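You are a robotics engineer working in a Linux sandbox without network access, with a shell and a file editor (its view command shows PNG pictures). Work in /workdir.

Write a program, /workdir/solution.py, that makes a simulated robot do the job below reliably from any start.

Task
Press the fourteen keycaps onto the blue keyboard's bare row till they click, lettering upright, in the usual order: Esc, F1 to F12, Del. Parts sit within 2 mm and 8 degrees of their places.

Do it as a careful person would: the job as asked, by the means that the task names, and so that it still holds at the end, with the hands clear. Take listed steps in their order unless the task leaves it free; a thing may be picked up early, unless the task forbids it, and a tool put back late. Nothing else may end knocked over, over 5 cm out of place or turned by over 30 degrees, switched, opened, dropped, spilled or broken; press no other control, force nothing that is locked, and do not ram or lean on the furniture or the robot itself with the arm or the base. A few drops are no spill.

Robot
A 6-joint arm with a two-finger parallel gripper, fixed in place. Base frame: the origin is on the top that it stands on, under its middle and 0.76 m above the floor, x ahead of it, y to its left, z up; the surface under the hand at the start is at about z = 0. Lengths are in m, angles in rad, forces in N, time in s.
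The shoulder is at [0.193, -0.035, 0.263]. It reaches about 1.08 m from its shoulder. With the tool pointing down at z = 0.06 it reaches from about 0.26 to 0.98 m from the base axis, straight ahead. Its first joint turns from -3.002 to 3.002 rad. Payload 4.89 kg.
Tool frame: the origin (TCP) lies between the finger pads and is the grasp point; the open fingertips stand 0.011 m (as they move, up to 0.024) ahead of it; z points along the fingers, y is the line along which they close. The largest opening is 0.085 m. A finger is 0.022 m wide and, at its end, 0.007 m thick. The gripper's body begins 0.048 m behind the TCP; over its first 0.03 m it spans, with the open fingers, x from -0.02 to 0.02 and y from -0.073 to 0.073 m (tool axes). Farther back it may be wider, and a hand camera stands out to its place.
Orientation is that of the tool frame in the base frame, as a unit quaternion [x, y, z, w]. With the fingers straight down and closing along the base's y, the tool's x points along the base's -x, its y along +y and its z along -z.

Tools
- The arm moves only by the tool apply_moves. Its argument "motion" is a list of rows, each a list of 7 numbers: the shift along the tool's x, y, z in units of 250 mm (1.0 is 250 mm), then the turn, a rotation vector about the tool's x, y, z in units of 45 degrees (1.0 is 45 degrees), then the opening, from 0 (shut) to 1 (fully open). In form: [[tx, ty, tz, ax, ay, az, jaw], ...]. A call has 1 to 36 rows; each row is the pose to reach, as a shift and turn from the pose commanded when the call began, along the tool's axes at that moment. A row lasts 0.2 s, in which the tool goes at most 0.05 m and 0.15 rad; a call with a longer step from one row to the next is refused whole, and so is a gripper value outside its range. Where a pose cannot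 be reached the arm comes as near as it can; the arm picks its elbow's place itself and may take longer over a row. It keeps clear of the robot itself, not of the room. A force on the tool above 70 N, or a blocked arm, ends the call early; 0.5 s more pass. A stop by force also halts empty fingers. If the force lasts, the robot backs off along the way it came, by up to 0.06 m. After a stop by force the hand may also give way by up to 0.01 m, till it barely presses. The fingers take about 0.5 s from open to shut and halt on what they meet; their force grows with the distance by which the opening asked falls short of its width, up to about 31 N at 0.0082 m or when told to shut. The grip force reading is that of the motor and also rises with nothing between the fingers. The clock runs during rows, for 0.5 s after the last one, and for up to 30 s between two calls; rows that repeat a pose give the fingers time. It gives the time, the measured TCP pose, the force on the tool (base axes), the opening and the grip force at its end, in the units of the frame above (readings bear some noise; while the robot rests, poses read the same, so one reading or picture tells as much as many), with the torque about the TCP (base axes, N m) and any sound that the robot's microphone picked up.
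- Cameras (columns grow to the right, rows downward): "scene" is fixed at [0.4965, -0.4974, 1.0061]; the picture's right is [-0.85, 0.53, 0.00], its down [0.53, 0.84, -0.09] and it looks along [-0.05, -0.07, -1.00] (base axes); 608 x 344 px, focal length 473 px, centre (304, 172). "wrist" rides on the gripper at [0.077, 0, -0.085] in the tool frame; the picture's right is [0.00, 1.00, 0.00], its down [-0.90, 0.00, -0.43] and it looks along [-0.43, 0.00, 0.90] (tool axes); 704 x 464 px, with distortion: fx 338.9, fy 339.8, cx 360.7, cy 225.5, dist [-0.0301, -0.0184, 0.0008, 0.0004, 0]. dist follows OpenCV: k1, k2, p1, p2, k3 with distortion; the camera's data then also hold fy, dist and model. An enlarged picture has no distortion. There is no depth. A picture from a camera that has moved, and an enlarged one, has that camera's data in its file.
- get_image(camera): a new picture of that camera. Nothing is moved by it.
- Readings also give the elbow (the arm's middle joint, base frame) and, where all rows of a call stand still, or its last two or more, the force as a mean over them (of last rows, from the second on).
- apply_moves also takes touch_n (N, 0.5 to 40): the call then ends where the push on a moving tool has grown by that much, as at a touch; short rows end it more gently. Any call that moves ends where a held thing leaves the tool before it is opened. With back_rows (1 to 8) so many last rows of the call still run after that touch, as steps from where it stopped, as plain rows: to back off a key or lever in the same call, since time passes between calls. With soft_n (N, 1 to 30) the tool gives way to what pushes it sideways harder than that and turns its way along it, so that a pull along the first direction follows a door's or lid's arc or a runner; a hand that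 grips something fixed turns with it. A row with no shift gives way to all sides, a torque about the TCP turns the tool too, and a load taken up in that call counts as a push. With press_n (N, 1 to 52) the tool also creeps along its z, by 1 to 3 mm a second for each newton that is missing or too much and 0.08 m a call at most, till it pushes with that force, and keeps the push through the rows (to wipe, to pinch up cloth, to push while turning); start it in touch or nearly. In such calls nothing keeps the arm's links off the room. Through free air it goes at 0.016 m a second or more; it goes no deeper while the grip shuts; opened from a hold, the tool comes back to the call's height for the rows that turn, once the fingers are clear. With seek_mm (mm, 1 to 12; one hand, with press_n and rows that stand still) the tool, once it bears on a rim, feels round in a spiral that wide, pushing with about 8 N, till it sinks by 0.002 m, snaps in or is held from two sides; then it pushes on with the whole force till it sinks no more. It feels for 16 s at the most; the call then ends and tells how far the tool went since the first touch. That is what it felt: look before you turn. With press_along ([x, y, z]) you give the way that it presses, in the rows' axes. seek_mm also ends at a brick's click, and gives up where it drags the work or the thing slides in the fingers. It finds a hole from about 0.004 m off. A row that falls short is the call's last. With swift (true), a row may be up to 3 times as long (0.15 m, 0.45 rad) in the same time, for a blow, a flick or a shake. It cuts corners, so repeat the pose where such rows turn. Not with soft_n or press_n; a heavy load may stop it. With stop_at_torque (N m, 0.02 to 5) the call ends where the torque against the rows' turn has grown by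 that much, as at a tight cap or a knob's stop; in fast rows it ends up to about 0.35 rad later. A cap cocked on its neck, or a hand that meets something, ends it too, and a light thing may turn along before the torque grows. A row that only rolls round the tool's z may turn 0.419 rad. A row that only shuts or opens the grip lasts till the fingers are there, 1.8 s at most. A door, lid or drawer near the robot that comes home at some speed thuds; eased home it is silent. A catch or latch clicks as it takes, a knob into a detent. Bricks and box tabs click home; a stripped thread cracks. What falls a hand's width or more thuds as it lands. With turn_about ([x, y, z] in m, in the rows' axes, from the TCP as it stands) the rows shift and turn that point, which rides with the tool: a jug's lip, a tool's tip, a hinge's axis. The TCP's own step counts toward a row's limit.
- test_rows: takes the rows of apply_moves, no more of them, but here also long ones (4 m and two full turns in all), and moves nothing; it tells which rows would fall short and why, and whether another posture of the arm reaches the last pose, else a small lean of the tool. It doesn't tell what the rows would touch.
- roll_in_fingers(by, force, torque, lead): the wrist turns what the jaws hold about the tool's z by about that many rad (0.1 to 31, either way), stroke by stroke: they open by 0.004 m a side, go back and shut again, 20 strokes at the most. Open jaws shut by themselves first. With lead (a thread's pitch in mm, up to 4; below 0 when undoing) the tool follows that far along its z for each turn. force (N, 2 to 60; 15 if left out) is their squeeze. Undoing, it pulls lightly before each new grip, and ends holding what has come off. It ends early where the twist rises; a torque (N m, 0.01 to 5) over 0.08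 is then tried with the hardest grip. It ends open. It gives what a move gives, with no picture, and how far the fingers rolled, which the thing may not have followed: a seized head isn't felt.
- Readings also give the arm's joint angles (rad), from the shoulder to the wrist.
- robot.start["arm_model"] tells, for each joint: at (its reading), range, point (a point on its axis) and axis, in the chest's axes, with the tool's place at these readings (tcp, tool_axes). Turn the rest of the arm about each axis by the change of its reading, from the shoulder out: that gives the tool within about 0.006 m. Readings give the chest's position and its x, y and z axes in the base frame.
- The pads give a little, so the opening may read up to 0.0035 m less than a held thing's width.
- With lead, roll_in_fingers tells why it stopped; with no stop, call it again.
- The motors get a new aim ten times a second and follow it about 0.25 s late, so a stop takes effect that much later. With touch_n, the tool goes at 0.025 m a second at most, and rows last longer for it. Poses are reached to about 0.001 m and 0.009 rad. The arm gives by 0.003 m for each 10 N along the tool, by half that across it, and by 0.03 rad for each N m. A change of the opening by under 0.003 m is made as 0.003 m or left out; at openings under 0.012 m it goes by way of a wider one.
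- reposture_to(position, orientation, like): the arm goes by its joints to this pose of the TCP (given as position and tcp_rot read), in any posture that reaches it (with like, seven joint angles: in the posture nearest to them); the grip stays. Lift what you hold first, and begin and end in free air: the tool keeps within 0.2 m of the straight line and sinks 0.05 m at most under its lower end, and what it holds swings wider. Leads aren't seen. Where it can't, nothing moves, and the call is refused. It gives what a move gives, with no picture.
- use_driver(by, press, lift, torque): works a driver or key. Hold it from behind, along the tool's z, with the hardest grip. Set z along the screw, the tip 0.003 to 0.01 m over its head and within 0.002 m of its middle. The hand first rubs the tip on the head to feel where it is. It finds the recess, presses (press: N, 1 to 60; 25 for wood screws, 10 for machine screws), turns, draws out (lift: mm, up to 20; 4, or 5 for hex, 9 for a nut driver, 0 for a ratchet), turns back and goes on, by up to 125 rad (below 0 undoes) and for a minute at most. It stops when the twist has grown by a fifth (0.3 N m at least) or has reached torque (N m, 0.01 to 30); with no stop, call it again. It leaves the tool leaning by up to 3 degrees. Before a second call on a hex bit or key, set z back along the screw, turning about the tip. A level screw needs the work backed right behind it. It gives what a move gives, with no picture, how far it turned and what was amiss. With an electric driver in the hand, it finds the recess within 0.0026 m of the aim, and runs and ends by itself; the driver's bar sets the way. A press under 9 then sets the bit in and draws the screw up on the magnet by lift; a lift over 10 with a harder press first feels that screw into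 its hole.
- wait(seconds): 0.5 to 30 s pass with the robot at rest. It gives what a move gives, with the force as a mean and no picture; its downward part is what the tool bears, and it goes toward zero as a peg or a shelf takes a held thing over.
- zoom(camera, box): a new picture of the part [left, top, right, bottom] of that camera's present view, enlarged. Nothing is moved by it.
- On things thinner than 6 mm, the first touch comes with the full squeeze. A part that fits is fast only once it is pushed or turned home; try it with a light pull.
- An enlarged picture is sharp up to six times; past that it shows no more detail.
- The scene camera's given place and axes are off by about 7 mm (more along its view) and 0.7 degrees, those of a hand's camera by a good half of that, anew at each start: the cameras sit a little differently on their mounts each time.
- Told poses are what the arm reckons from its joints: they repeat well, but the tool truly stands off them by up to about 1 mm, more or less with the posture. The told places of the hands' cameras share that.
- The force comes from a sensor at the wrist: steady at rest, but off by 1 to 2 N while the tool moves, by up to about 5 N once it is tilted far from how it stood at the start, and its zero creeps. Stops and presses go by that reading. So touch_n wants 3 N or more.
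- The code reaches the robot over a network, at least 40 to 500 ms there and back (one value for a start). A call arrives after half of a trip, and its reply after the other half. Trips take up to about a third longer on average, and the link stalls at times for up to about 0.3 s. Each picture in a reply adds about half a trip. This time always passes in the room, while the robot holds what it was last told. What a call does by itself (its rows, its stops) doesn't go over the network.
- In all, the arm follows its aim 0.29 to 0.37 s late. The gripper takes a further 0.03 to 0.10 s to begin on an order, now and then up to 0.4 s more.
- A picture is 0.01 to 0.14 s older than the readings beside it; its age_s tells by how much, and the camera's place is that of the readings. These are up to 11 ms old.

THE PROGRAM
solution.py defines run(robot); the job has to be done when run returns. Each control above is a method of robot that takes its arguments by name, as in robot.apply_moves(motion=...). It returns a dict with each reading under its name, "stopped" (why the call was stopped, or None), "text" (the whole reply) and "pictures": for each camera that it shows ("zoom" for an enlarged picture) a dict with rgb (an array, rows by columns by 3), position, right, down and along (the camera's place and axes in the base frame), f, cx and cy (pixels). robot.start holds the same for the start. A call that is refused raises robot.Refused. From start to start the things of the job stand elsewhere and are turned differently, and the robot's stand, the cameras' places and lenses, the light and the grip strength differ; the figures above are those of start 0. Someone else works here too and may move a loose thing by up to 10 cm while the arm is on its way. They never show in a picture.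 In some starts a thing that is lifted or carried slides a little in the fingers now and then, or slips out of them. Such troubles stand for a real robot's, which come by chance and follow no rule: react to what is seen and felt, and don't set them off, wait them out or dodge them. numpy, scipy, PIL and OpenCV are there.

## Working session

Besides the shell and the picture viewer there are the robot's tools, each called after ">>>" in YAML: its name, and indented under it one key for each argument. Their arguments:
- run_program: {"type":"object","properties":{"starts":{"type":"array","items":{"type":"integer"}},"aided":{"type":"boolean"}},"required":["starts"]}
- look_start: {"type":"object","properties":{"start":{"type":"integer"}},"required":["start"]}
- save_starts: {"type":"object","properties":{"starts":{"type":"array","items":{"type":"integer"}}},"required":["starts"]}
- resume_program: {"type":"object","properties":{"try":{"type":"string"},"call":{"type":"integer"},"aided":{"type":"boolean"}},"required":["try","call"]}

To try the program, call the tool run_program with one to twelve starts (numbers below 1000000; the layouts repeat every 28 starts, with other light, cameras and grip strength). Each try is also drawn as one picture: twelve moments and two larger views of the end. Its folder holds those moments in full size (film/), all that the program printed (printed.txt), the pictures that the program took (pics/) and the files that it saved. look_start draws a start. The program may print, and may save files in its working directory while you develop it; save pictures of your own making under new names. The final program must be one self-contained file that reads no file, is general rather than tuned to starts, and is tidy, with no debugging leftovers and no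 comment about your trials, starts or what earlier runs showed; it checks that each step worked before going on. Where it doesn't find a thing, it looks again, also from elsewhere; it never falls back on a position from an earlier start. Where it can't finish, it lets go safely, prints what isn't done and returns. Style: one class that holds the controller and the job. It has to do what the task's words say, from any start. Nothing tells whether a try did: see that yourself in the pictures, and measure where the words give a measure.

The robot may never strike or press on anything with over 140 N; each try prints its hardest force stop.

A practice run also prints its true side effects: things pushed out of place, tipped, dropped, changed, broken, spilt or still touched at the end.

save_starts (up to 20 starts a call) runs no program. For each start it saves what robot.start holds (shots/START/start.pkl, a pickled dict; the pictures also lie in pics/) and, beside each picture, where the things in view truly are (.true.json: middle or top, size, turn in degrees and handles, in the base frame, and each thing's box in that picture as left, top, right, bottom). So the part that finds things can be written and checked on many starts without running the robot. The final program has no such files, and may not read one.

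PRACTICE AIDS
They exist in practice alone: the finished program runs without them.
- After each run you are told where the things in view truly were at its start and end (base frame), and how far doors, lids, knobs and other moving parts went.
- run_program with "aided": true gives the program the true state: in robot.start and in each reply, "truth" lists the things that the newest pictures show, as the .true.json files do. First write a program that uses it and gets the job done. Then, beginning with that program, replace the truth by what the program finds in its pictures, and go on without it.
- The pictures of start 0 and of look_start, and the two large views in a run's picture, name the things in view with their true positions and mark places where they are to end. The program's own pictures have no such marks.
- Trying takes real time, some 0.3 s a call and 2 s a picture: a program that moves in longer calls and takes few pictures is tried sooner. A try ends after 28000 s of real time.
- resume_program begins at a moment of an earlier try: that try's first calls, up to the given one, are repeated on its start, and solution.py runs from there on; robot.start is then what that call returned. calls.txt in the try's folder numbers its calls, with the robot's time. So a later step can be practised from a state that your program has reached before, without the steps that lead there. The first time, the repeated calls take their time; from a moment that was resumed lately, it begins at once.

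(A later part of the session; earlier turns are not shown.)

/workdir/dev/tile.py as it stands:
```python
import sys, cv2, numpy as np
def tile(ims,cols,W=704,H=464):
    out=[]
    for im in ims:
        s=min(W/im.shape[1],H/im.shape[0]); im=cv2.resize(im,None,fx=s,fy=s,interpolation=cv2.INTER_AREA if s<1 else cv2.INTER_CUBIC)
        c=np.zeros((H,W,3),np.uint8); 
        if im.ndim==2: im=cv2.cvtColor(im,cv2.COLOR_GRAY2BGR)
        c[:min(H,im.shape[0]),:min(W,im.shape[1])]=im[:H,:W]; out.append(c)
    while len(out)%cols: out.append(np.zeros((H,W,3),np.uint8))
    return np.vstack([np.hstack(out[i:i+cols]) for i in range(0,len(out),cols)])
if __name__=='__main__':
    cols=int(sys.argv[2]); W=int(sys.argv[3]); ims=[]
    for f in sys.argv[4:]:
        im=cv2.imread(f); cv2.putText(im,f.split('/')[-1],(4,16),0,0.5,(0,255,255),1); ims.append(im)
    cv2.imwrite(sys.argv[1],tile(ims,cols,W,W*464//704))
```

```bash
cd /workdir; sed -n 1,420p src/c_job.py
```

```text
# ---------------------------------------------------------------------------------- the job

class KeycapFitter:
    """Moves the arm, keeps what is known of the desk and fits the caps one by one.

    A step that goes wrong raises RuntimeError; `persist` then gets the hand clear and starts over.
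    """

    def __init__(self, robot):
        self.robot = robot
        self.clicked = False
        self.note(robot.start)
        self.aim = self.tool                    # the pose that the arm was last told
        self.opening = OPEN
        self.eye = inv(self.tool) @ view_of(robot.start['pictures']['wrist']).told
        self.mount = np.eye(4)                  # how the wrist camera sits off its told pose
        self.tones = None                       # warmth of grey and of wood, brightness of wood
        self.desk = self.bounds = self.rough_bounds = self.row = self.middle = None
        self.level = 0.0                        # of the desk's top
        self.wood = np.zeros((round(2 * MAP_HALF / MAP_CELL),) * 2, np.float32)   # votes for bare wood
        self.relief = None
        self.barred = []                        # joint angles that the arm would not take
        self.loose = {}                         # poses of the loose caps, by number
        self.tried = defaultdict(list)          # the grips tried on each cap
        self.held = self.carried = None         # pose of the held cap in the tool's frame, and its number
        self.hold_width = None                  # the opening of a grip, as long as it is fit for seating
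        self.troubled = False                   # whether the last step went wrong
        self.seated = set()

    # ------------------------------------------------------------------ moving

    def note(self, reply):
        self.tool = pose(reply['position'], Rotation.from_quat(reply['tcp_rot']).as_rotvec())
        self.force = np.array(reply.get('mean force', reply['force']))
        self.width = reply['grip_width']
        self.clicked |= any(word in str(reply.get('heard')) for word in ('snap', 'click'))

    def move(self, poses, **options):
        """Goes through these poses and tells whether the arm was stopped."""
        for first in range(0, len(poses), 20):
            part = np.array(poses[first:first + 20])
            steps = inv(self.aim) @ part
            rows = np.c_[place_of(steps) / 0.25, turn_of(steps) / (np.pi / 4),
                         np.full(len(steps), self.opening / FULL_OPENING)]
            reply = self.robot.apply_moves(motion=rows.tolist(), **options)
            self.note(reply)
            self.aim = self.tool if reply['stopped'] else part[-1]
            if reply['stopped']:
                return True
        return False

    def line_to(self, goal, step, start=None):
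        start = self.aim if start is None else start
        distance, angle = gap(start, goal)
        count = int(max(distance / step, angle / 0.08)) + 1
        return list(between(start, goal, np.arange(1, count + 1) / count))

    def set_opening(self, opening):
        self.opening = opening
        self.move([self.aim] * 3)

    def settle(self):
        """In free air the arm stands near what it was told, which keeps that from drifting."""
        self.aim = self.tool if gap(self.aim, self.tool)[0] > 0.003 else between(self.aim, self.tool, 0.5)

    def rise(self, height):
        self.move(self.line_to(lifted(self.tool, height), 0.015) + [lifted(self.tool, height)])
        self.settle()

    def feel_down(self, goal, slow):
        """Comes down on `goal`, slowly for the last stretch, and tells whether it touched something."""
        above = lifted(goal, max(self.aim[2, 3] - goal[2, 3] - 0.012, slow))
        near = lifted(goal, slow)
        poses = self.line_to(above, 0.02) + self.line_to(near, 0.02, above) + self.line_to(goal, 0.0012, near)
        return self.move(poses, touch_n=TOUCH)

    def travel(self, goal):
        """Goes to a pose in free air, by a way that is clear."""
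        for _ in range(3):
            if self.move(self.route(goal) + [goal]):
                raise RuntimeError('a move was stopped')
            distance, angle = gap(self.tool, goal)
            self.settle()
            if distance < 0.004 and angle < 0.03:
                return
        self.barred.append(arm_for(goal)[0])
        raise RuntimeError('the arm does not get to its goal')

    # ------------------------------------------------------------------ keeping clear

    def cell_of(self, points):
        cells = np.stack([MAP_HALF - points[..., 1], MAP_HALF + points[..., 0]]) / MAP_CELL
        return tuple(np.clip(cells.astype(int), 0, len(self.wood) - 1))

    def update_relief(self, without=None):
        """Maps how high things stand over the desk, leaving out one cap."""
        def cover(points, height):
            lines, columns = self.cell_of(points)
            cv2.fillConvexPoly(self.relief, cv2.convexHull(np.c_[columns, lines].astype(np.int32)), height)

        def stamp(frame, box, height):
            cover(apply(frame, [(x, y, 0) for x in box[:2] for y in box[2:]]), height)

        self.relief = np.where(self.wood < 0, np.float32(TRAY_RIM), np.float32(0))
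        first, last, wall, bench = self.bounds
        stamp(self.desk, (last, last + 0.3, wall, bench), -0.001)
        for inset, height in BENCH_STEPS:
            stamp(self.desk, (first - 0.05, last + 0.05, bench + inset, bench + 0.25), height)
        for along in np.arange(first - 0.4, last + 0.4, 0.1):
            stamp(self.desk, (along, along + 0.1, wall - 0.3, wall), 2.0)
        stamp(self.row, CASE, CASE_HEIGHT)
        for number in range(len(SEATS)):
            height = ROW_HEIGHT + (CAP_HEIGHT if number in self.seated else 0.003)
            stamp(self.seat(number), (-0.0065, 0.0065, -0.0065, 0.0065), height)
        stamp(self.row, KEYS, KEYS_HEIGHT)
        for number, cap in self.loose.items():
            if number != without:
                corners = apply(cap, CORNERS)
                cover(corners, corners[:, 2].max() - self.level)

    def height_over(self, points, least=-1.0):
        return points[..., 2] - self.level - np.maximum(self.relief[self.cell_of(points)], least)

    def can_stand(self, tools, margin=0.008):
        """Whether the arm reaches these poses with its wrist and the hand's body clear of things."""
        angles, arm, leeway = arm_for(tools)
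        possible = leeway > min(margin, 0.005)
        for barred in self.barred:
            possible &= norm(angles - barred, axis=-1) > 0.2
        middles = np.concatenate([apply(tools[possible], HAND_BALLS[:, :3]), arm[possible]], -2)
        radii = np.r_[HAND_BALLS[:, 3], ARM_RADII] + margin
        x, y, z = np.moveaxis(apply(inv(self.desk), middles), -1, 0)
        back, _, wall, bench = self.bounds
        shelf = np.maximum([x - back - SHELF_DEPTH, bench + 0.02 - y, self.level + SHELF_HEIGHT - z], 0)
        room = np.min([x - back - 0.01, y - wall, norm(shelf, axis=0) - 0.01], 0) - radii
        low = len(HAND_BALLS) + 4
        shell = radii[:low, None, None] * np.vstack([ring(10), unit(ring(6) - UP), -UP])
        heights = self.height_over(middles[:, :low, None] + shell, TRAY_RIM)
        stand = norm(np.maximum(abs(middles[:, :, None] - STAND[:, 0]) - STAND[:, 1], 0), axis=-1)
        stand[:, low:, 2] = np.inf
        own = stand.min(-1) - radii + margin
        possible[possible] = (room > 0).all(-1) & (own > 0).all(-1) & (heights > 0).all((-2, -1))
        return possible

    def finger_room(self, tools, opening):
        return self.height_over(apply(tools, finger_points(opening))).min(-1)

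    def effort(self, tools):
        """What it costs to get to these poses and to work there."""
        return 0.1 * norm(arm_for(tools)[0] - arm_for(self.aim)[0], axis=-1) + strain(tools)

    def leg(self, start, goal):
        """The poses of a clear way between two poses, straight if it can be, or None."""
        shares = np.linspace(0, 1, 241)[:, None]
        ends = np.array([start, goal])
        first, last = arm_for(ends)[0]
        line = place_of(start) + shares * (place_of(goal) - place_of(start))
        inner = np.minimum(shares, 1 - shares)[:, 0]
        room = min(0.008, self.finger_room(ends, OPEN).min() - 0.001)
        judged = slice(None) if self.can_stand(ends, 0).all() else inner > 0.1
        for arch, axes in itertools.product((0, 0.015, 0.05, 0.12), (slice(0, 3), slice(2, 3))):
            poses = tool_for(first + shares * (last - first))
            poses[:, axes, 3] = line[:, axes]
            poses[:, 2, 3] += arch * np.minimum(6 * inner, 1)
            turning = abs(np.diff(arm_for(poses)[0], axis=0)).max(1)
            if (turning.max() < 0.15 and self.can_stand(poses[judged], 0).all()
                    and self.finger_room(poses, OPEN).min() > room):
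                distance, angle = gap(poses[:-1], poses[1:])
                rows = np.r_[0, np.cumsum(np.max([distance / 0.03, angle / 0.095, turning / 0.15], 0))]
                marks = np.linspace(0, rows[-1], int(rows[-1]) + 2)[1:-1]
                return list(poses[np.searchsorted(rows, marks)]) + [goal]
        return None

    def route(self, goal):
        direct = self.leg(self.aim, goal)
        if direct:
            return direct
        stops = np.concatenate([self.viewpoints(self.middle, distance) for distance in (0.25, 0.35, 0.45)])
        detour = self.effort(stops) + 0.1 * norm(arm_for(stops)[0] - arm_for(goal)[0], axis=-1)
        for stop in stops[np.argsort(detour)[:60:2]]:
            there = self.leg(self.aim, stop)
            onward = there and self.leg(stop, goal)
            if onward:
                return there + onward
        raise RuntimeError('there is no clear way')

    def viewpoints(self, target, distance, slant=0.75):
        """Poses from which the wrist camera sees a point from above, clear of the fingers."""
        leans = pose(turn=np.vstack([0 * UP, 0.3 * ring(8), 0.6 * ring(10)]))
        tools = (leans[:, None] @ spin(np.arange(16) * np.pi / 8) @ spin(np.pi, (0, 1, 0))).reshape(-1, 4, 4)
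        sight = self.eye[:3, :3] @ unit(np.array([0, -0.15, 1]))
        tools[:, :3, 3] = target - tools[:, :3, :3] @ (place_of(self.eye) + distance * sight)
        tools = tools[tools[:, 2, :3] @ sight < -np.cos(slant)]
        return tools[self.can_stand(tools, 0.04) & (self.finger_room(tools, FULL_OPENING) > 0.02)]

    def look_at(self, target, distance=0.27, line=0 * UP):
        """Takes a picture of a point from a handy side, if possible with a line running across it."""
        for slant in (0.65, 0.85, 1.05):
            tools = np.concatenate([self.viewpoints(target, distance * share, slant) for share in (1, 1.2)])
            if len(tools):
                rays = target - place_of(tools @ self.eye)
                cost = self.effort(tools) + 0.8 * (1 + unit(rays)[:, 2]) + 2 * norm(rays, axis=1)
                cost -= (tools[:, :3, 1] @ line) ** 2
                self.travel(tools[cost.argmin()])
                return self.picture()
        return None

    # ------------------------------------------------------------------ finding things

    def picture(self):
        return view_of(self.robot.get_image(camera='wrist')['pictures']['wrist'], self.mount)

    def close_up(self, view, point):
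        """An enlarged picture round a point that `view`, the present one, shows."""
        size = np.array([118, 92])
        corner = np.clip(project(view, [point])[0] - size / 2, 0, np.array(view.image.shape[1::-1]) - size)
        box = [int(value) for value in (*corner, *(corner + size))]
        return view_of(self.robot.zoom(camera='wrist', box=box)['pictures']['zoom'], self.mount)

    def seat(self, number):
        return self.row @ pose((SEATS[number], 0, 0))

    def bare(self):
        return [number for number in range(len(SEATS)) if number not in self.seated]

    def find_work(self):
        """Finds the desk and the keyboard roughly; if they are hidden, the arm draws back."""
        for _ in range(4):
            view = view_of(self.robot.get_image(camera='scene')['pictures']['scene'])
            found = find_desk(view)
            if found:
                self.desk, self.rough_bounds = found
                centre = apply(self.desk, [(*self.rough_bounds.reshape(2, 2).mean(1), ROW_HEIGHT)])[0]
                self.row = find_keyboard(view, centre, 0.45)
            if self.row is not None:
                self.middle = apply(self.row, [(0, (CASE[2] + CASE[3]) / 2, -ROW_HEIGHT)])[0]
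                self.bounds = self.rough_bounds.copy()
                self.update_relief()
                return
            back = tool_for(arm_for(self.aim)[0] + (0, -0.15, 0, -0.15, 0, 0))
            self.move(self.line_to(back, 0.03))
        raise RuntimeError('the keyboard was not found')

    def find_row(self):
        """Looks the keyboard up and gives the view, the numbers of the bare seats in it and their pixels."""
        rough = self.row
        for offset in np.vstack([0 * UP, 0 * UP, 0.08 * ring(5)]):
            view = self.look_at(place_of(rough) + offset, 0.29, rough[:3, 0])
            found = None if view is None else find_keyboard(view, place_of(self.row), 0.2)
            if found is not None:
                rough, numbers, pixels = match_stems(view, found, self.bare())
                if len(numbers) > 0.8 * len(self.bare()):
                    self.row = rough
                    return view, numbers, pixels
        raise RuntimeError('the bare row was not found')

    def fit_row(self, sightings, calibrate):
        """Fits the row's pose to the stems as seen, and with `calibrate` the camera's mount as well."""
        def poses_of(values):
            return self.mount @ pose(values[:3], values[3:6]), self.row @ pose(values[6:9], values[9] * UP)

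        def misses(values):
            mount, row = poses_of(values)
            parts = [values / slack]
            for view, numbers, pixels in sightings:
                view.pose = view.told @ mount
                stems = apply(row, np.outer(SEATS[numbers], (1, 0, 0)))
                parts.append((project(view, stems) - pixels).ravel() / 0.6)
            return np.concatenate(parts)

        free = 1 if calibrate else 1e-3
        slack = np.r_[free * np.array([0.006] * 3 + [0.015] * 3), 0.05, 0.05, free * 0.05, 0.05]
        self.mount, self.row = poses_of(least_squares(misses, np.zeros(10), x_scale=slack, loss='soft_l1').x)
        self.level = self.row[2, 3] - ROW_HEIGHT
        self.middle = apply(self.row, [(0, (CASE[2] + CASE[3]) / 2, -ROW_HEIGHT)])[0]
        self.update_relief()

    def calibrate(self):
        """Views the bare row from five sides, which tells both its pose and how the camera sits."""
        sightings, used = [self.find_row()], [self.tool]
        self.fit_row(sightings, calibrate=True)
        for _ in range(7):
            tools = np.concatenate([self.viewpoints(place_of(self.row), distance, 0.62) for distance in (0.22, 0.27)])
            if len(sightings) == 5 or len(tools) == 0:
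                break
            lean = np.min([norm((tools @ self.eye - other @ self.eye)[:, :3, 2], axis=1) for other in used], 0)
            turn = np.min([gap(other, tools)[1] for other in used], 0)
            self.travel(tools[np.argmax(lean + 0.4 * turn - 0.5 * self.effort(tools))])
            used.append(self.tool)
            view = self.picture()
            _, numbers, pixels = match_stems(view, self.row, self.bare())
            if len(numbers) >= 10:
                sightings.append((view, numbers, pixels))
                self.fit_row(sightings, calibrate=True)
        if len(sightings) < 3:
            raise RuntimeError('the camera could not be calibrated')
        views = [view for view, _, _ in sightings]
        self.learn_tones(views)
        for view in views:
            self.map_desk(view)

    def learn_tones(self, views):
        """Learns what the grey keys and the wood round the keyboard look like in this light."""
        points = lattice(100, 0.005)
        keys, around = within(points, KEYS, -0.005), within(points, CASE, 0.08) & ~within(points, CASE, 0.02)
        tones = np.array([sample(view, np.dstack(warmth_of(view)), apply(self.row, points)) for view in views])
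        keys, around = (tones[:, part][tones[:, part, 1] > 0] for part in (keys, around))
        grey = np.median(keys[:, 0])
        wood = around[around[:, 0] > (grey + np.quantile(around[:, 0], 0.85)) / 2]
        self.tones = (grey, *np.median(wood, 0))

    def woodiness(self, view):
        """Per pixel: 0 for grey things and 1 for wood, and the brightness against that of wood."""
        warmth, brightness = warmth_of(view)
        grey, wood, wood_brightness = self.tones
        return (warmth - grey) / (wood - grey), brightness / wood_brightness

    def map_desk(self, view):
        """Notes where a picture shows bare wood or something grey, and trims the desk's sides to that."""
        woodiness, brightness = self.woodiness(view)
        votes = ((woodiness > 0.68) & (brightness > 0.3)) * 1.5 - (woodiness < 0.17)
        votes[FINGER_LINE:] = 0
        points = lattice(len(self.wood), MAP_CELL)
        lines, columns = self.cell_of(place_of(view.pose) + [(-0.4, 0.4, 0), (0.4, -0.4, 0)])
        window = slice(*lines), slice(*columns)
        self.wood[window] += sample(view, votes, points[window] + self.level * UP)
        wood = points[ndimage.binary_opening(self.wood > 0, iterations=2)][::7]
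        wood = wood[within(apply(inv(self.desk), wood), self.rough_bounds, 0.05)]
        if len(wood):
            extent = np.quantile(apply(inv(self.desk), wood)[:, :2], [0.001, 0.999], axis=0).T.ravel()
            self.bounds = np.where(abs(extent - self.rough_bounds) < 0.05, extent, self.rough_bounds)
            self.bounds[0] = self.bounds[1] - DESK_LENGTH
        self.update_relief()

    def cap_places(self, view, known):
        """Where a picture shows something of a cap's colour and size, other than the known caps."""
        woodiness, brightness = self.woodiness(view)
        ground = ndimage.grey_opening(brightness, 61)
        cream = (woodiness < 0.62) & (woodiness + brightness / 4 > 0.42) & (brightness > np.maximum(1.4 * ground, 0.75))
        cream = ndimage.binary_fill_holes(ndimage.binary_closing(cream)).astype(np.uint8)
        for cap in known:
            cv2.fillConvexPoly(cream, cv2.convexHull(project(view, apply(cap, 1.15 * CORNERS)).astype(np.int32)), 0)
        pixels = blobs(view, ndimage.binary_opening(cream, iterations=2), self.level + 0.008, 90e-6, 1100e-6)
        pixels = pixels[pixels[:, 1] < FINGER_LINE]
        places = on_level(view, pixels, self.level + 0.008)
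        for box, height in ((CASE, CASE_HEIGHT + 0.011), (KEYS, KEYS_HEIGHT + 0.007)):
            raised = on_level(view, pixels, self.level + height)
            places = np.where(within(apply(inv(self.row), raised), box)[:, None], raised, places)
        near = norm(places - place_of(view.pose), axis=1) < 0.45
        return places[near & within(apply(inv(self.desk), places), self.bounds, 0.01)]

    def read(self, view, place):
        """Reads the loose cap whose middle lies near a place, however it lies; None if there is none."""
        close = self.close_up(view, place)
        guesses = pose(place, np.vstack([0 * UP, 0.45 * ring(6), 0.85 * ring(8)])) @ pose(-UP * CAP_HEIGHT / 2)
        reading = read_cap(close, guesses[0])
        if reading.score < SURE:
            tilted = max((read_cap(close, guess, slack=(0.5, 0.5)) for guess in guesses), key=lambda one: one.score)
            if tilted.score > max(reading.score + 0.01, LEGIBLE):
                return tilted
        if reading.score < LEGIBLE:
            tumbled = read_tumbled(close, place)
            return tumbled if tumbled.score > 0.7 else None
        votes = np.sign(self.wood[self.cell_of(place_of(reading.pose) + 0.017 * ring(12))]).mean()
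        if abs(votes) > 0.6:
            reading.pose = drawn_to(close, reading.pose, self.level + TRAY_FLOOR * (votes < 0))
        return reading

    def register(self, reading):
        """Files a reading of a loose cap, in place of any other cap that was thought to lie there."""
        self.loose = {number: cap for number, cap in self.loose.items() if gap(cap, reading.pose)[0] > 0.012}
        if reading.number not in self.seated:
            self.loose[reading.number] = reading.pose

    def read_all(self, view):
        """Reads the caps in a picture that are not known yet."""
        visited = []
        while True:
            known = [*self.loose.values(), *map(self.seat, self.seated)]
            places = [place for place in self.cap_places(view, known)
                      if all(norm(place - other) > 0.005 for other in visited)]
            if not places:
                return
            visited.append(places[0])
            reading = self.read(view, places[0])
            if reading:
                self.register(reading)

    def survey(self, wanted):
        """Looks the desk over, outward from the hand, till the wanted caps are found; one may be tumbled."""
        spots = apply(self.desk, lattice(65, 0.04).reshape(-1, 3) + self.level * UP)
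        spots = spots[within(apply(inv(self.desk), spots), self.bounds, -0.01)]
        spots = spots[(spots - SHOULDER) @ unit((self.middle - SHOULDER) * (1, 1, 0)) > 0.15]
        spots = spots[np.argsort(norm(spots - place_of(self.tool), axis=1))]
        while len(spots) and len(wanted - set(self.loose)) > (TUMBLED in self.loose):
            target, spots = spots[0], spots[1:]
            view = self.look_at(target)
            if view is not None:
                self.map_desk(view)
                self.read_all(view)
                self.update_relief()
                shown = within(project(view, spots), (40, view.image.shape[1] - 40, 40, FINGER_LINE - 15))
                spots = spots[~(shown & (norm(spots - place_of(view.pose), axis=1) < 0.42))]

    # ------------------------------------------------------------------ handling a cap

    def seating(self, number, held, margin=0.005):
        """The tool's poses that seat caps held so, and their costs, which are infinite unless the fingers
        fit across the row. Where the wrist's turn is at its end, a cap may go on a little askew."""
        twists = np.array([0, -0.05, 0.05])
        tools = self.seat(number) @ spin(twists)[:, None] @ inv(held)
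        fits = (abs(held[:, 1, 1]) > 0.97) & (abs(tip_height(held) - GRIP_HEIGHT - 0.0008) < 0.0035)
        fits = np.tile(fits, (len(twists), 1))
        for poses in (tools, self.sighting_pose(tools, held)):
            fits[fits] = self.can_stand(poses[fits], margin)
        cost = np.where(fits, strain(tools) + 30 * abs(twists)[:, None] + 6 * np.maximum(-lean_of(held), 0), np.inf)
        return tools[cost.argmin(0), np.arange(len(held))], cost.min(0)

    def sighting_pose(self, tools, held):
        """Over a seat, drawn back so that the camera sees the stem past the held cap."""
```

```bash
cd /workdir; sed -n 421,900p src/c_job.py
```

```text
        ray = unit(place_of(held) - place_of(self.eye))
        past = np.einsum('...ij,...j->...i', tools[..., :3, :3], np.cross((0, 1, 0), ray))
        back = unit(past * (-1, -1, 0))
        height = 0.027
        shift = np.maximum(0.017 + height * past[..., 2:], 0) / np.maximum(norm(past[..., :2], axis=-1, keepdims=True), 0.5)
        return pose(height * UP + shift * back) @ tools

    def choose_grip(self, number):
        """The best grip on a loose cap: rather one that can go straight to the seat, and a new one."""
        self.update_relief(without=number)
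        grips = grips_on(self.loose[number])
        cost = grips.cost + self.effort(grips.tool) + np.minimum(self.seating(number, grips.held)[1], 3.5)
        for opening in np.unique(grips.opening):
            these = grips.opening == opening
            blocked = np.maximum(0.0005 - self.finger_room(grips.tool[these], opening + 0.002), 0)
            cost[these] += np.where(blocked > 0, 4 + 300 * np.minimum(blocked, 0.1), 0)
        for grip in self.tried[number]:
            same_line = (gap(grip.tool, grips.tool)[0] < 0.04) & (abs(grips.tool[:, :3, 1] @ grip.tool[:3, 1]) > 0.98)
            cost += 1.5 * same_line + 1.0 * (gap(grip.held, grips.held)[1] < 0.04)
        cost[~(self.can_stand(grips.tool, 0.005) & self.can_stand(lifted(grips.tool, HOVER), 0.005))] = np.inf
        best = cost.argmin()
        if cost[best] > 30:
            raise RuntimeError('there is no room or reach to grip it')
        return SimpleNamespace(tool=grips.tool[best], held=grips.held[best], opening=grips.opening[best])

    def look_again(self, number):
        """Renews the pose of a loose cap that lies just under the hand."""
        middle = apply(self.loose.pop(number), [UP * CAP_HEIGHT / 2])[0]
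        reading = self.read(self.picture(), middle)
        if reading:
            self.register(reading)
        if number not in self.loose:
            raise RuntimeError('it does not lie where it was thought to')

    def pick(self, number):
        """Takes a loose cap, after a fresh look at it from just above."""
        grip = self.choose_grip(number)
        for _ in range(3):
            self.opening = grip.opening
            self.travel(lifted(grip.tool, HOVER))
            self.look_again(number)
            grip = self.choose_grip(number)
            distance, angle = gap(self.aim, lifted(grip.tool, HOVER))
            if distance < 0.015 and angle < 0.3:
                break
        self.tried[number].append(grip)
        self.opening = grip.opening
        touched = self.feel_down(grip.tool, 0.007)
        cap = self.loose[number]
        if apply(self.tool, finger_points(0))[:, 2].min() > apply(cap, CORNERS)[:, 2].max() - 0.0035:
            raise RuntimeError('the fingers met something on the way down')
        self.set_opening(0.0)
        if not self.gripping():
            raise RuntimeError('the fingers did not shut on it')
        self.held, self.carried = inv(self.tool) @ grip.tool @ grip.held, number
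        del self.loose[number]
        self.rise(HOVER)
        self.hold_width = self.width if cap[2, 2] > np.cos(0.1) and not touched else None
        self.check_hold(self.picture())

    def gripping(self):
        return 0.012 < self.width < 0.021

    def check_hold(self, view):
        """Sees how the cap sits in the fingers now. If it has slid, the grip is no longer fit for seating;
        as its sides taper, that shows in the opening too."""
        if not self.gripping():
            raise RuntimeError('it slipped out of the fingers')
        if self.hold_width is None:
            return
        cap = self.tool @ self.held
        close = self.close_up(view, apply(cap, [UP * CAP_HEIGHT])[0])
        slack = np.where(abs(self.held[1, :2]) > 0.7, 0.1, 0.02)
        reading = read_cap(close, cap, slack, np.linspace(-0.24, 0.24, 5), [self.carried])
        if (reading.score < LEGIBLE or abs(self.width - self.hold_width) > 0.00065
                or abs(reading.pose[2, 3] - cap[2, 3]) > 0.0035 or reading.pose[:3, 2] @ cap[:3, 2] < np.cos(0.12)):
            self.hold_width = None
        else:
            self.held = inv(self.tool) @ drawn_to(close, reading.pose, cap[2, 3])

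    def free_spots(self):
        """Points on the desk and on the trays round which the ground is known to be even and bare."""
        self.update_relief()
        window = round(0.066 / MAP_CELL)
        ground = np.where(self.wood == 0, np.float32(1), self.relief)
        brush = np.ones((window, window), np.uint8)
        even = (cv2.dilate(ground, brush) == cv2.erode(ground, brush)) & (ground >= 0) & (ground < 0.01)
        spots = lattice(101, 0.025).reshape(-1, 3)
        spots = spots[even[self.cell_of(spots)] & (abs(norm(spots - SHOULDER * (1, 1, 0), axis=1) - 0.6) < 0.27)]
        spots[:, 2] = self.level + np.minimum(self.relief[self.cell_of(spots)], TRAY_FLOOR)
        return spots

    def set_down(self):
        """Sets the held cap on a free spot, as upright as the hand can, and turned so that it can be
        taken for seating from there."""
        spots = self.free_spots()
        way = norm(spots - place_of(self.tool), axis=1) + norm(spots - place_of(self.seat(self.carried)), axis=1)
        caps = (pose(spots[np.argsort(way)[:120:3]])[:, None] @ spin(np.arange(16) * np.pi / 8)).reshape(-1, 4, 4)
        grips = grips_on(np.eye(4))
        seating = grips.cost + self.seating(self.carried, grips.held)[1]
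        onward = np.full(len(caps), 20.0)
        for index in np.argsort(seating)[:4]:
            again = caps @ grips.tool[index]
            fine = self.can_stand(again)
            onward[fine] = np.minimum(onward, seating[index] + self.effort(again))[fine]
        lean, middle = lean_of(self.held), apply(self.held, [UP * CAP_HEIGHT / 2])
        tilts = np.unique(lean - np.clip(lean, [-0.75, -0.5, -0.2], [1.0, 0.7, 0.35]))
        helds = pose(middle, np.outer(tilts, (0, 1, 0))) @ pose(-middle) @ self.held
        tools = caps @ inv(helds)[:, None]
        cost = onward + 20 * abs(tilts)[:, None] + self.effort(tools) + 2 * norm(place_of(caps - self.tool), axis=1)
        cost[~(self.can_stand(tools, 0.004) & self.can_stand(lifted(tools, HOVER), 0.004))] = np.inf
        if not np.isfinite(cost).any():
            raise RuntimeError('there is no free spot to set it down')
        tilt, spot = np.unravel_index(cost.argmin(), cost.shape)
        self.held = helds[tilt]
        self.travel(lifted(tools[tilt, spot], HOVER))
        self.feel_down(lifted(tools[tilt, spot], -0.004), 0.012)
        self.let_go(OPEN + 0.005, HOVER)
        self.loose[self.carried] = caps[spot]

    def let_go(self, opening, height):
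        if not self.gripping():
            raise RuntimeError('it slipped out of the fingers')
        self.loose[self.carried], self.held = self.tool @ self.held, None
        self.set_opening(opening)
        self.rise(height)

    def locate_seat(self, number, view):
        """Shifts the row onto a seat's stem as it shows now; False if the keyboard is not where it was."""
        level = self.row[2, 3]
        stems = apply(inv(self.row), on_level(view, find_stems(view, level), level))
        offsets = stems[:, None, :2] - np.outer(SEATS, (1, 0))
        mine = norm(offsets[:, number], axis=1)
        astray = within(stems, CASE) & (norm(offsets[:, self.bare()], axis=2).min(1) > 0.007)
        if not len(stems) or mine.min() > 0.005 or astray.sum() > 1:
            return False
        self.row = self.row @ pose((*offsets[mine.argmin(), number], 0))
        return True

    def set_on_switch(self, number):
        """Sets the held cap lightly on its switch; False if it is not held in a way that allows that."""
        sighted = False
        for _ in range(10):
            (goal,), (cost,) = self.seating(number, self.held[None], 0.0005)
            if self.hold_width is None or np.isinf(cost):
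                return False
            if sighted:
                self.clicked = sighted = False
                self.feel_down(lifted(goal, -0.003), 0.0095)
                if self.clicked or self.tool[2, 3] < goal[2, 3] + 0.0035:
                    self.let_go(RELEASE, 0.03)
                    return True
                self.rise(0.03)
                continue
            self.travel(self.sighting_pose(goal, self.held))
            view = self.picture()
            self.check_hold(view)
            sighted = self.locate_seat(number, view)
            if not sighted and self.hold_width:
                self.fit_row([self.find_row()], calibrate=False)
        raise RuntimeError('it does not go onto its switch')

    def on_switch(self, number):
        """Whether a cap that was just looked at lies on its own switch, lettering upright."""
        off = inv(self.seat(number)) @ self.loose[number]
        return norm(place_of(off)) < 0.006 and norm(turn_of(off)) < 0.2 and abs(turn_of(off)[2]) < 0.11

    def press(self, number):
        """Presses a cap that lies on its switch with the shut fingers, till it clicks."""
        tools, cost = pushes_on(self.seat(number))
        cost += 2 * self.effort(tools)
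        cost[~(self.can_stand(tools, 0.004) & self.can_stand(lifted(tools, 0.02), 0.004))] = np.inf
        for _ in range(2):
            goal = tools[cost.argmin()]
            if np.isinf(cost.min()):
                raise RuntimeError('its seat is out of reach')
            self.travel(lifted(goal, 0.02))
            self.set_opening(0.0)
            self.push(goal)
            self.rise(0.025)
            if self.clicked:
                return
            cost += gap(goal, tools)[1] < 0.8
        raise RuntimeError('it does not click')

    def push(self, goal):
        """Pushes down harder step by step. The fingertips keep their spot, as they would tip the cap
        and jam it, but under a hard push they rock it a little."""
        idle, step = self.force, 0.001
        self.feel_down(lifted(goal, -0.002), 0.008)
        spot = apply(self.tool, [UP * TIP])[0]
        for rocking in np.tile(0.0007 * ring(5), (5, 1)):
            load, height = self.force - idle, self.tool[2, 3] - goal[2, 3]
            if self.clicked or height < -0.005 or (height > 0.0035 and load[2] > 15):
                return
            shift = 0.7 * (spot - apply(self.tool, [UP * TIP])[0]) + 0.0001 * load + rocking * (load[2] > 30)
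            shift[2] = -step * np.clip((HARDEST_PUSH - load[2]) / 5, -1, 1)
            self.move([pose(shift) @ self.aim] * 2)
            step = np.clip(step * 5 / max(self.force[2] - idle[2] - load[2], 2.5), 0.0008, 0.003)

    def find_cap(self, number):
        """Looks for a cap; one that has tumbled is set upright, a quarter turn at a time."""
        for _ in range(4):
            self.survey({number})
            if number in self.loose:
                return
            if TUMBLED not in self.loose:
                break
            self.pick(TUMBLED)
            self.set_down()
            self.tried[TUMBLED].clear()
            del self.loose[TUMBLED]
        raise RuntimeError('it was not found')

    def fit(self, number):
        """One go at fitting a cap."""
        self.find_cap(number)
        for _ in range(3):
            self.pick(number)
            if self.set_on_switch(number):
                break
            self.set_down()
        else:
            raise RuntimeError('no grip on it suits its seat')
        self.look_again(number)
        if not self.on_switch(number):
            raise RuntimeError('it did not stay on its switch')
        if not self.clicked:
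            self.press(number)
        self.seated.add(number)
        del self.loose[number]
        self.update_relief()

    # ------------------------------------------------------------------ the whole job

    def get_clear(self):
        """Gets the hand clear after a mishap, with any cap in it set down."""
        if self.held is None or not self.gripping():
            self.held = None
            self.set_opening(max(self.opening, RELEASE))
        self.rise(np.clip(HOVER - self.finger_room(self.tool, OPEN), 0, HOVER))
        if self.held is not None:
            self.set_down()

    def persist(self, name, tries, step, *arguments):
        """Does a step, starting over after each mishap, and tells whether it got done."""
        for _ in range(tries):
            try:
                if self.troubled:
                    self.get_clear()
                self.troubled = False
                step(*arguments)
                return True
            except (RuntimeError, self.robot.Refused) as trouble:
                print(f'{name}: {trouble}')
                self.troubled = True
        return False

    def check_row(self):
        """Takes caps off the list of fitted ones where a stem shows bare after all."""
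        view = self.look_at(place_of(self.row), 0.26, self.row[:3, 0])
        if view is None:
            raise RuntimeError('it cannot be seen')
        level = self.row[2, 3]
        stems = on_level(view, find_stems(view, level), level)
        for number in list(self.seated):
            if (norm(stems - place_of(self.seat(number)), axis=1) < 0.004).any():
                self.seated.remove(number)

    def withdraw(self):
        """Leaves the hand empty, open and clear of the work."""
        if self.held is not None:
            self.feel_down(lifted(self.tool, self.level - self.tool[2, 3]), 0.07)
            self.held = None
        self.set_opening(OPEN)
        self.rise(np.clip(self.level + 0.13 - self.tool[2, 3], 0.002, 0.1))

    def run(self):
        if self.persist('Desk', 2, self.find_work) and self.persist('Keyboard', 3, self.calibrate):
            self.persist('Caps', 3, self.survey, set(self.bare()))
            for _ in range(2):
                for number in self.bare():
                    self.persist(LABELS[number], 6, self.fit, number)
                self.persist('Row', 2, self.check_row)
                if not self.bare():
                    break
        self.withdraw()
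        missing = [LABELS[number] for number in self.bare()]
        print('Not fitted: ' + ', '.join(missing) if missing else 'All fourteen caps clicked into place.')


def run(robot):
    KeycapFitter(robot).run()
```

```bash
cd /workdir; cat dev/hook.py; cat dev/drop.py; cat dev/ed.py; ls dev; ls -d tries/* runs/* 2>/dev/null | tail -20; ls
```

```text
# ---- development hook (not part of the final program)
import pickle, time as _t, sys as _sys, traceback as _tb, functools as _ft
np.set_printoptions(precision=2, suppress=True, linewidth=200)
_LOG = open('log.txt', 'w')
def _log(*a): print(*a, file=_LOG, flush=True)
class _Proxy:
    def __init__(s, r):
        s._r = r; s.start = r.start
        if 'position' not in s.start or not s.start.get('pictures') or 'wrist' not in s.start['pictures']: s.start = {**r.wait(seconds=0.5), 'pictures': r.get_image(camera='wrist')['pictures']}
        s.Refused = r.Refused; s.n = 0; s.truth = r.start.get('truth'); s.t = 0; s.job = None
        if s.truth: pickle.dump(s.truth, open('truth.pkl', 'wb'))
    def __getattr__(s, name):
        def call(**k):
            rep = getattr(s._r, name)(**k); s.n += 1
            who = [f.name for f in _tb.extract_stack()[:-1] if f.name not in ('wrap', 'run', '<module>', 'move', 'call')][-3:]
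            if rep.get('truth') is not None: s.truth = rep['truth']
            if rep.get('pictures'):
                p = list(rep['pictures'].values())[0]; j = s.job
                pickle.dump(dict(pic={**p, 'rgb': cv2.imencode('.png', np.asarray(p['rgb']))[1]}, truth=rep.get('truth'), who=who, mount=j.mount, tones=j.tones, row=j.row, tool=j.tool, held=j.held, bounds=j.bounds, desk=j.desk), open(f'v{s.n:04d}_{name[:4]}.pkl', 'wb'))
                _log(f'#{s.n}', name, '/'.join(who))
            else:
                s.t = rep.get('time', s.t)
                _log(f'#{s.n} t{s.t:.0f}', '/'.join(who), len(k.get('motion', [])), np.array(rep['position']) * 1e3, 'F', rep.get('mean force', rep['force']), 'w', rep['grip_width'], rep['grip_force'], rep.get('heard') or '', (rep['stopped'] or '')[:110])
            return rep
        return call
def _mm(T): return f'{place_of(T)*1e3} {np.degrees(turn_of(T))}'
def _true_caps(j): return [(t, pose([*t['centre'][:2], t['foot_top_z'][0]]) @ spin(np.radians(t['yaw']))) for t in (j.robot.truth or []) if t['name'] == 'keycap']
def _err(j, T):
    c = _true_caps(j)
    if not c: return ''
    t, P = min(c, key=lambda x: gap(x[1], T)[0])
    return f"ERR {(place_of(T)-place_of(P))*1e3} {np.degrees(turn_of(inv(P)@T))} tilt {t['tilt']}"
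def _after(name):
    def deco(f):
        old = getattr(KeycapFitter, name)
        def wrap(s, *a, **k):
            r = old(s, *a, **k); f(s, r, *a, **k); return r
        setattr(KeycapFitter, name, wrap)
    return deco
@_after('read')
def _(s, r, view, place, *a, **k): _log('  read', place * 1e3, r and f'{(LABELS+['TUMBLED'])[r.number]} {r.score:.3f} {_mm(r.pose)} {_err(s, r.pose)}')
@_after('check_hold')
def _(s, r, *a, **k):
    g = _G[0]; _log('  held', (LABELS+['TUMBLED'])[s.carried], f'{_last[0].score:.3f}', 'vs plan', _mm(inv(g.held) @ s.held), 'tip', round(tip_height(s.held) * 1e3, 1), _err(s, s.tool @ s.held), '' if s.hold_width else 'UNFIT')
_G = [None]; _last = [None]; _rc = read_cap
def read_cap(*a, **k): _last[0] = _rc(*a, **k); return _last[0]
@_after('choose_grip')
def _(s, g, n, *a, **k):
    _G[0] = g; _log('  grip', (LABELS+['TUMBLED'])[n], 'lean', round(np.degrees(np.arcsin(g.tool[2, 0]))), 'open', round(g.opening * 1e3), 'direct', s.seating(n, g.held[None])[1], 'room', round(float(s.finger_room(g.tool, g.opening)) * 1e3, 1), 'q', arm_for(g.tool)[0])
_ls = KeycapFitter.locate_seat
def _locate(s, n, view):
    old = s.row; r = _ls(s, n, view); _log('  seat', LABELS[n], _mm(inv(old) @ s.row) if r else None); return r
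KeycapFitter.locate_seat = _locate
@_after('feel_down')
def _(s, r, goal, *a, **k): _log('  touch', _tb.extract_stack()[-3].name, r, s.clicked, (place_of(s.tool) - place_of(goal)) * 1e3, 'lean', round(np.degrees(np.arccos(-goal[2, 2].clip(-1, 1)))))
@_after('on_switch')
def _(s, r, n, *a, **k): _log('  sits', LABELS[n], r, f'{_last[0].score:.3f}', _mm(inv(s.seat(n)) @ s.loose[n]))
@_after('fit_row')
def _(s, r, sg, **k):
    kb = [t for t in (s.robot.truth or []) if 'keyboard' in t['name']]
    e = kb and _mm(inv(pose([*kb[0]['centre'][:2], kb[0]['foot_top_z'][0] + ROW_HEIGHT]) @ spin(np.radians(kb[0]['yaw'])) @ pose((0, .053, 0))) @ s.row)
    _log('  row', [len(x[1]) for x in sg], 'mount', _mm(s.mount), 'level', round(s.level * 1e3, 1), 'ERR', e)
@_after('survey')
def _(s, r, w, *a, **k):
    if len(w) > 1: _log('  survey', sorted(s.loose), 'tones', np.array(s.tones), 'bounds', s.bounds * 1e3, s.rough_bounds * 1e3)
_print = print
def print(*a, **k):
    if 'file' not in k: _log('!!', *a)
    _print(*a, **k)
def run(robot):
    p = _Proxy(robot); j = KeycapFitter(p); p.job = j; t0 = _t.process_time()
    try: j.run()
    finally:
        if j.relief is not None:
            cv2.imwrite('relief.png', np.dstack([np.clip(j.relief * 6000 + 20, 0, 255), (j.wood > 0) * 120, (j.wood < 0) * 80]).astype(np.uint8))
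        print('calls', p.n, 'time', p.t, 'cpu', round(_t.process_time() - t0))
def _drop_run(s):
    s.find_work(); s.calibrate(); s.survey(set(s.bare()))
    rng = np.random.default_rng(1); spots = s.free_spots()
    for n in range(14):
        try:
            s.pick(n, [])
            if n % 2: spots = s.free_spots(); near = spots[np.argsort(norm(spots - s.middle, axis=1))[:60]]; p = near[rng.integers(len(near))] + UP * rng.uniform(0.05, 0.08)
            else: p = apply(s.row, [(rng.uniform(-.14, .14), rng.choice([0, -.03, -.08]), rng.uniform(0.03, 0.05))])[0]
            goal = s.aim.copy(); goal[:3, 3] += p - place_of(s.tool @ s.held)
            s.travel(lifted(goal, 0.0))
            s.opening = 0.03; d = rng.normal(size=3) * (1, 1, 0); d = unit(d) * 0.025
            s.move([pose(d * k) @ s.aim for k in (1, 2, 3)]); s.held = None
            s.rise(0.03)
        except RuntimeError as e:
            print(n, e); s.held = None; s.set_opening(0.03); s.rise(0.03)
    s.loose = {}; s.update_relief()
    s.robot.get_image(camera='scene'); T = [t for t in s.robot.truth if t['name'] == 'keycap']
    s.look_at(s.middle, 0.4); T += [t for t in s.robot.truth if t['name'] == 'keycap' and t['centre'] not in [u['centre'] for u in T]]
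    for t in T:
        print(t)
        if t['tilt'] > 3 or t['centre'][2] > s.level + 0.012:
            for dist in (0.27, 0.19):
                v = s.look_at(np.array(t['centre']), dist)
                if v is not None: s.close_up(v, np.array(t['centre']))
KeycapFitter.run = _drop_run
def sub(f,*pairs):
    p='/workdir/src/'+f; s=open(p).read()
    for a,b in zip(pairs[::2],pairs[1::2]):
        assert s.count(a)==1,(s.count(a),a); s=s.replace(a,b)
    open(p,'w').write(s)
def block(f,start,end,new):
    p='/workdir/src/'+f; s=open(p).read(); a=s.index(start); b=s.index(end,a+1) if end else len(s)
    open(p,'w').write(s[:a]+new+s[b:])
ba1.py
ba2.py
ba3.py
base.py
build.py
desk0.py
drop.py
e1.py
ed.py
fin.py
geo.py
hook.py
kin0.py
last.sh
lib.py
look.py
mont.py
o.png
only_survey.py
p.sh
p_room.py
p_self.py
rep.py
show.py
sol.py
t1.py
t10.py
t11.py
t12.py
t13.py
t14.npy
t14.py
t15.npy
t15.py
t16.py
t17.py
t18.py
t19.py
t2.py
t20.py
t21.py
t22.py
t23.py
t3.py
t4.py
t5.py
t6.py
t7.py
t8.py
t9.py
tile.py
tmpl.py
tmpl2.py
tmpl3.py
tmpl4.py
runs/016_start22
runs/017_start12
runs/017_start25
runs/017_start3
runs/017_start4
runs/018_start4
runs/019_start12
runs/019_start4
runs/020_start11
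runs/020_start13
runs/020_start17
runs/020_start18
runs/020_start26
runs/020_start7
runs/021_start0
runs/022_start10
runs/022_start2
runs/023_start2
runs/024_start10
runs/025_start2
dev
pics
runs
shots
solution.py
src
start0
tmp
```

```bash
cd /workdir; cat dev/t21.py; cat dev/t22.py; cat dev/rep.py; cat dev/lib.py
```

```text
from lib import *
S=[]
for d in ('023_start2','024_start10'):
    for l in open(f'/workdir/runs/{d}/log.txt'):
        if l.startswith('  stray'):
            p=l.split(); v=ld(f'/workdir/runs/{d}/v{int(p[1]):04d}_zoom.pkl'); v.place=np.array(list(map(float,p[2:]))); S.append(v)
if __name__=='__main__':
    ims=[label(cv2.resize(bgr(v),(200,156),interpolation=cv2.INTER_AREA),i) for i,v in enumerate(S)]
    while len(ims)%8: ims.append(ims[0]*0)
    cv2.imwrite('o.png',np.vstack([np.hstack(ims[i:i+8]) for i in range(0,len(ims),8)]))
from t21 import *
ims=[]
def draw(v,r):
    im=bgr(v); P=project(v,apply(r.pose,CORNERS)).astype(np.int32)
    cv2.polylines(im,[P[:4]],True,(0,0,255),2); cv2.polylines(im,[P[4:]],True,(0,255,0),2); return im
if __name__=='__main__':
  for i,v in enumerate(S):
    t=time.time(); r=read_tumbled(v,v.place); lv=v.d['row'][2,3]-ROW_HEIGHT
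    ims.append(label(cv2.resize(draw(v,r),(200,156),interpolation=cv2.INTER_AREA),f'{i} {r.score:.2f} z{(apply(r.pose,CORNERS)[:,2].min()-lv)*1e3:.0f}'))
  print(time.time()-t, v.image.shape)
  while len(ims)%8: ims.append(ims[0]*0)
  cv2.imwrite('o.png',np.vstack([np.hstack(ims[i:i+8]) for i in range(0,len(ims),8)]))
import sys,glob,re
# condensed report of run logs: only irregular things
for d in sorted(sum([glob.glob(f'/workdir/runs/{int(a):03d}_*') if a.isdigit() else glob.glob('/workdir/runs/'+a) for a in sys.argv[1:]],[])):
    try: L=open(d+'/log.txt').read().split('\n')
    except FileNotFoundError: print(d,'no log'); continue
    print('==',d.split('/')[-1]); n=0; leans=[]; peak=[]; g=None; last=''; fz=0; rows=[]; pz=[]; tz=[]; pl=[]; snaps=0
    nums=lambda s:[float(x) for x in re.findall(r'-?\d+\.?\d*',s)]
    for l in L:
        if l.startswith('#'):
            n=l.split()[0]
            if '/push ' in l and ' F [' in l and peak: peak[-1]=max(peak[-1],round(nums(l.split(' F ')[1])[2]))
            if 'stopped' in l and 'feel_down' not in l: print(' ',l[:200])
            elif 'stopped' in l and 'pick/feel_down' in l: print(' ',l[:120])
        elif l.startswith('!!'):
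            if l!=last: print(' ',n,l[:150])
            last=l
        elif l.startswith('  row'): rows.append(l)
        elif l.startswith('  survey'): print(' ',n,rows[-1][:150] if rows else ''); print(' ',l[:210]); rows=[]
        elif l.startswith('  grip'): g=l
        elif l.startswith('  held'):
            p=l.split(); v=nums(l.split('vs plan')[1])
            if 'UNFIT' in l or float(p[2])<.95 or max(map(abs,v[:3]))>2.5 or max(map(abs,v[3:6]))>5: print(' ',n,l[:170])
            if g: leans.append(g.split()[3]+('*' if 'inf' in g else '')+('s' if g.split()[5]!='27' else '')); g=None
        elif l.startswith('  seat'):
            if 'None' in l or max(map(abs,nums(l.split('[')[1])[:2]))>1.8: print(' ',n,l)
        elif l.startswith('  touch set_on'): pz.append(round(nums(l.split('[')[1])[2]-3,1)); snaps+='True True' in l
        elif l.startswith('  touch push'): tz.append(round(nums(l.split('[')[1])[2]-2,1)); pl.append(int(nums(l)[-1])); peak.append(0)
        elif l.startswith('  sits'):
            p=l.split(); v=nums(l.split('[',1)[1])
            if p[2]!='True' or float(p[3])<.97 or max(map(abs,v[:3]))>3: print(' ',n,l)
    print('  leans',' '.join(leans),'| push',peak,'| set z',min(pz,default=0),max(pz,default=0),'early',snaps,'| top z',min(tz,default=0),max(tz,default=0),'leans',max(pl,default=0))
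import sys,pickle,json,time,glob,os; sys.path.insert(0,'/workdir/dev')
from sol import *
from tile import tile
np.set_printoptions(precision=2,suppress=True,linewidth=190)
def ld(f,mount=None):
    d=pickle.load(open(f,'rb')); d['pic']['rgb']=cv2.imdecode(d['pic']['rgb'],-1); v=view_of(d['pic'],d['mount'] if mount is None else mount); v.d=d; v.name=f; return v
def bgr(v): return v.image[...,::-1].astype(np.uint8).copy()
def run_dir(n): return glob.glob(f'/workdir/runs/{int(n):03d}_*')[0]
def pic(n,c,**k): return ld(glob.glob(run_dir(n)+f'/v{int(c):04d}_*')[0],**k)
def mm(T): return f'{place_of(T)*1e3} {np.degrees(turn_of(T))}'
def label(im,t): cv2.putText(im,str(t),(4,18),0,.6,(0,255,255),2); return im
def scatter(sets,title,W=480,H=400):
    im=np.full((H,W,3),255,np.uint8); A=np.vstack([s for s,_,_ in sets]); lo,hi=A.min(0),A.max(0)
    f=lambda p:np.c_[40+(p[:,0]-lo[0])/(hi[0]-lo[0])*(W-50),H-25-(p[:,1]-lo[1])/(hi[1]-lo[1])*(H-50)].astype(int)
    for s,c,r in sets:
        for p in f(s): cv2.circle(im,tuple(map(int,p)),r,c,-1)
    for t in np.linspace(0,1,5):
        v=lo+t*(hi-lo); p=f(v[None])[0]
        cv2.putText(im,f'{v[0]:.2f}',(int(p[0])-25,H-6),0,.42,0,1); cv2.putText(im,f'{v[1]:.2f}',(0,int(p[1])),0,.42,0,1)
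    cv2.putText(im,title,(60,15),0,.55,0,1); return im
```

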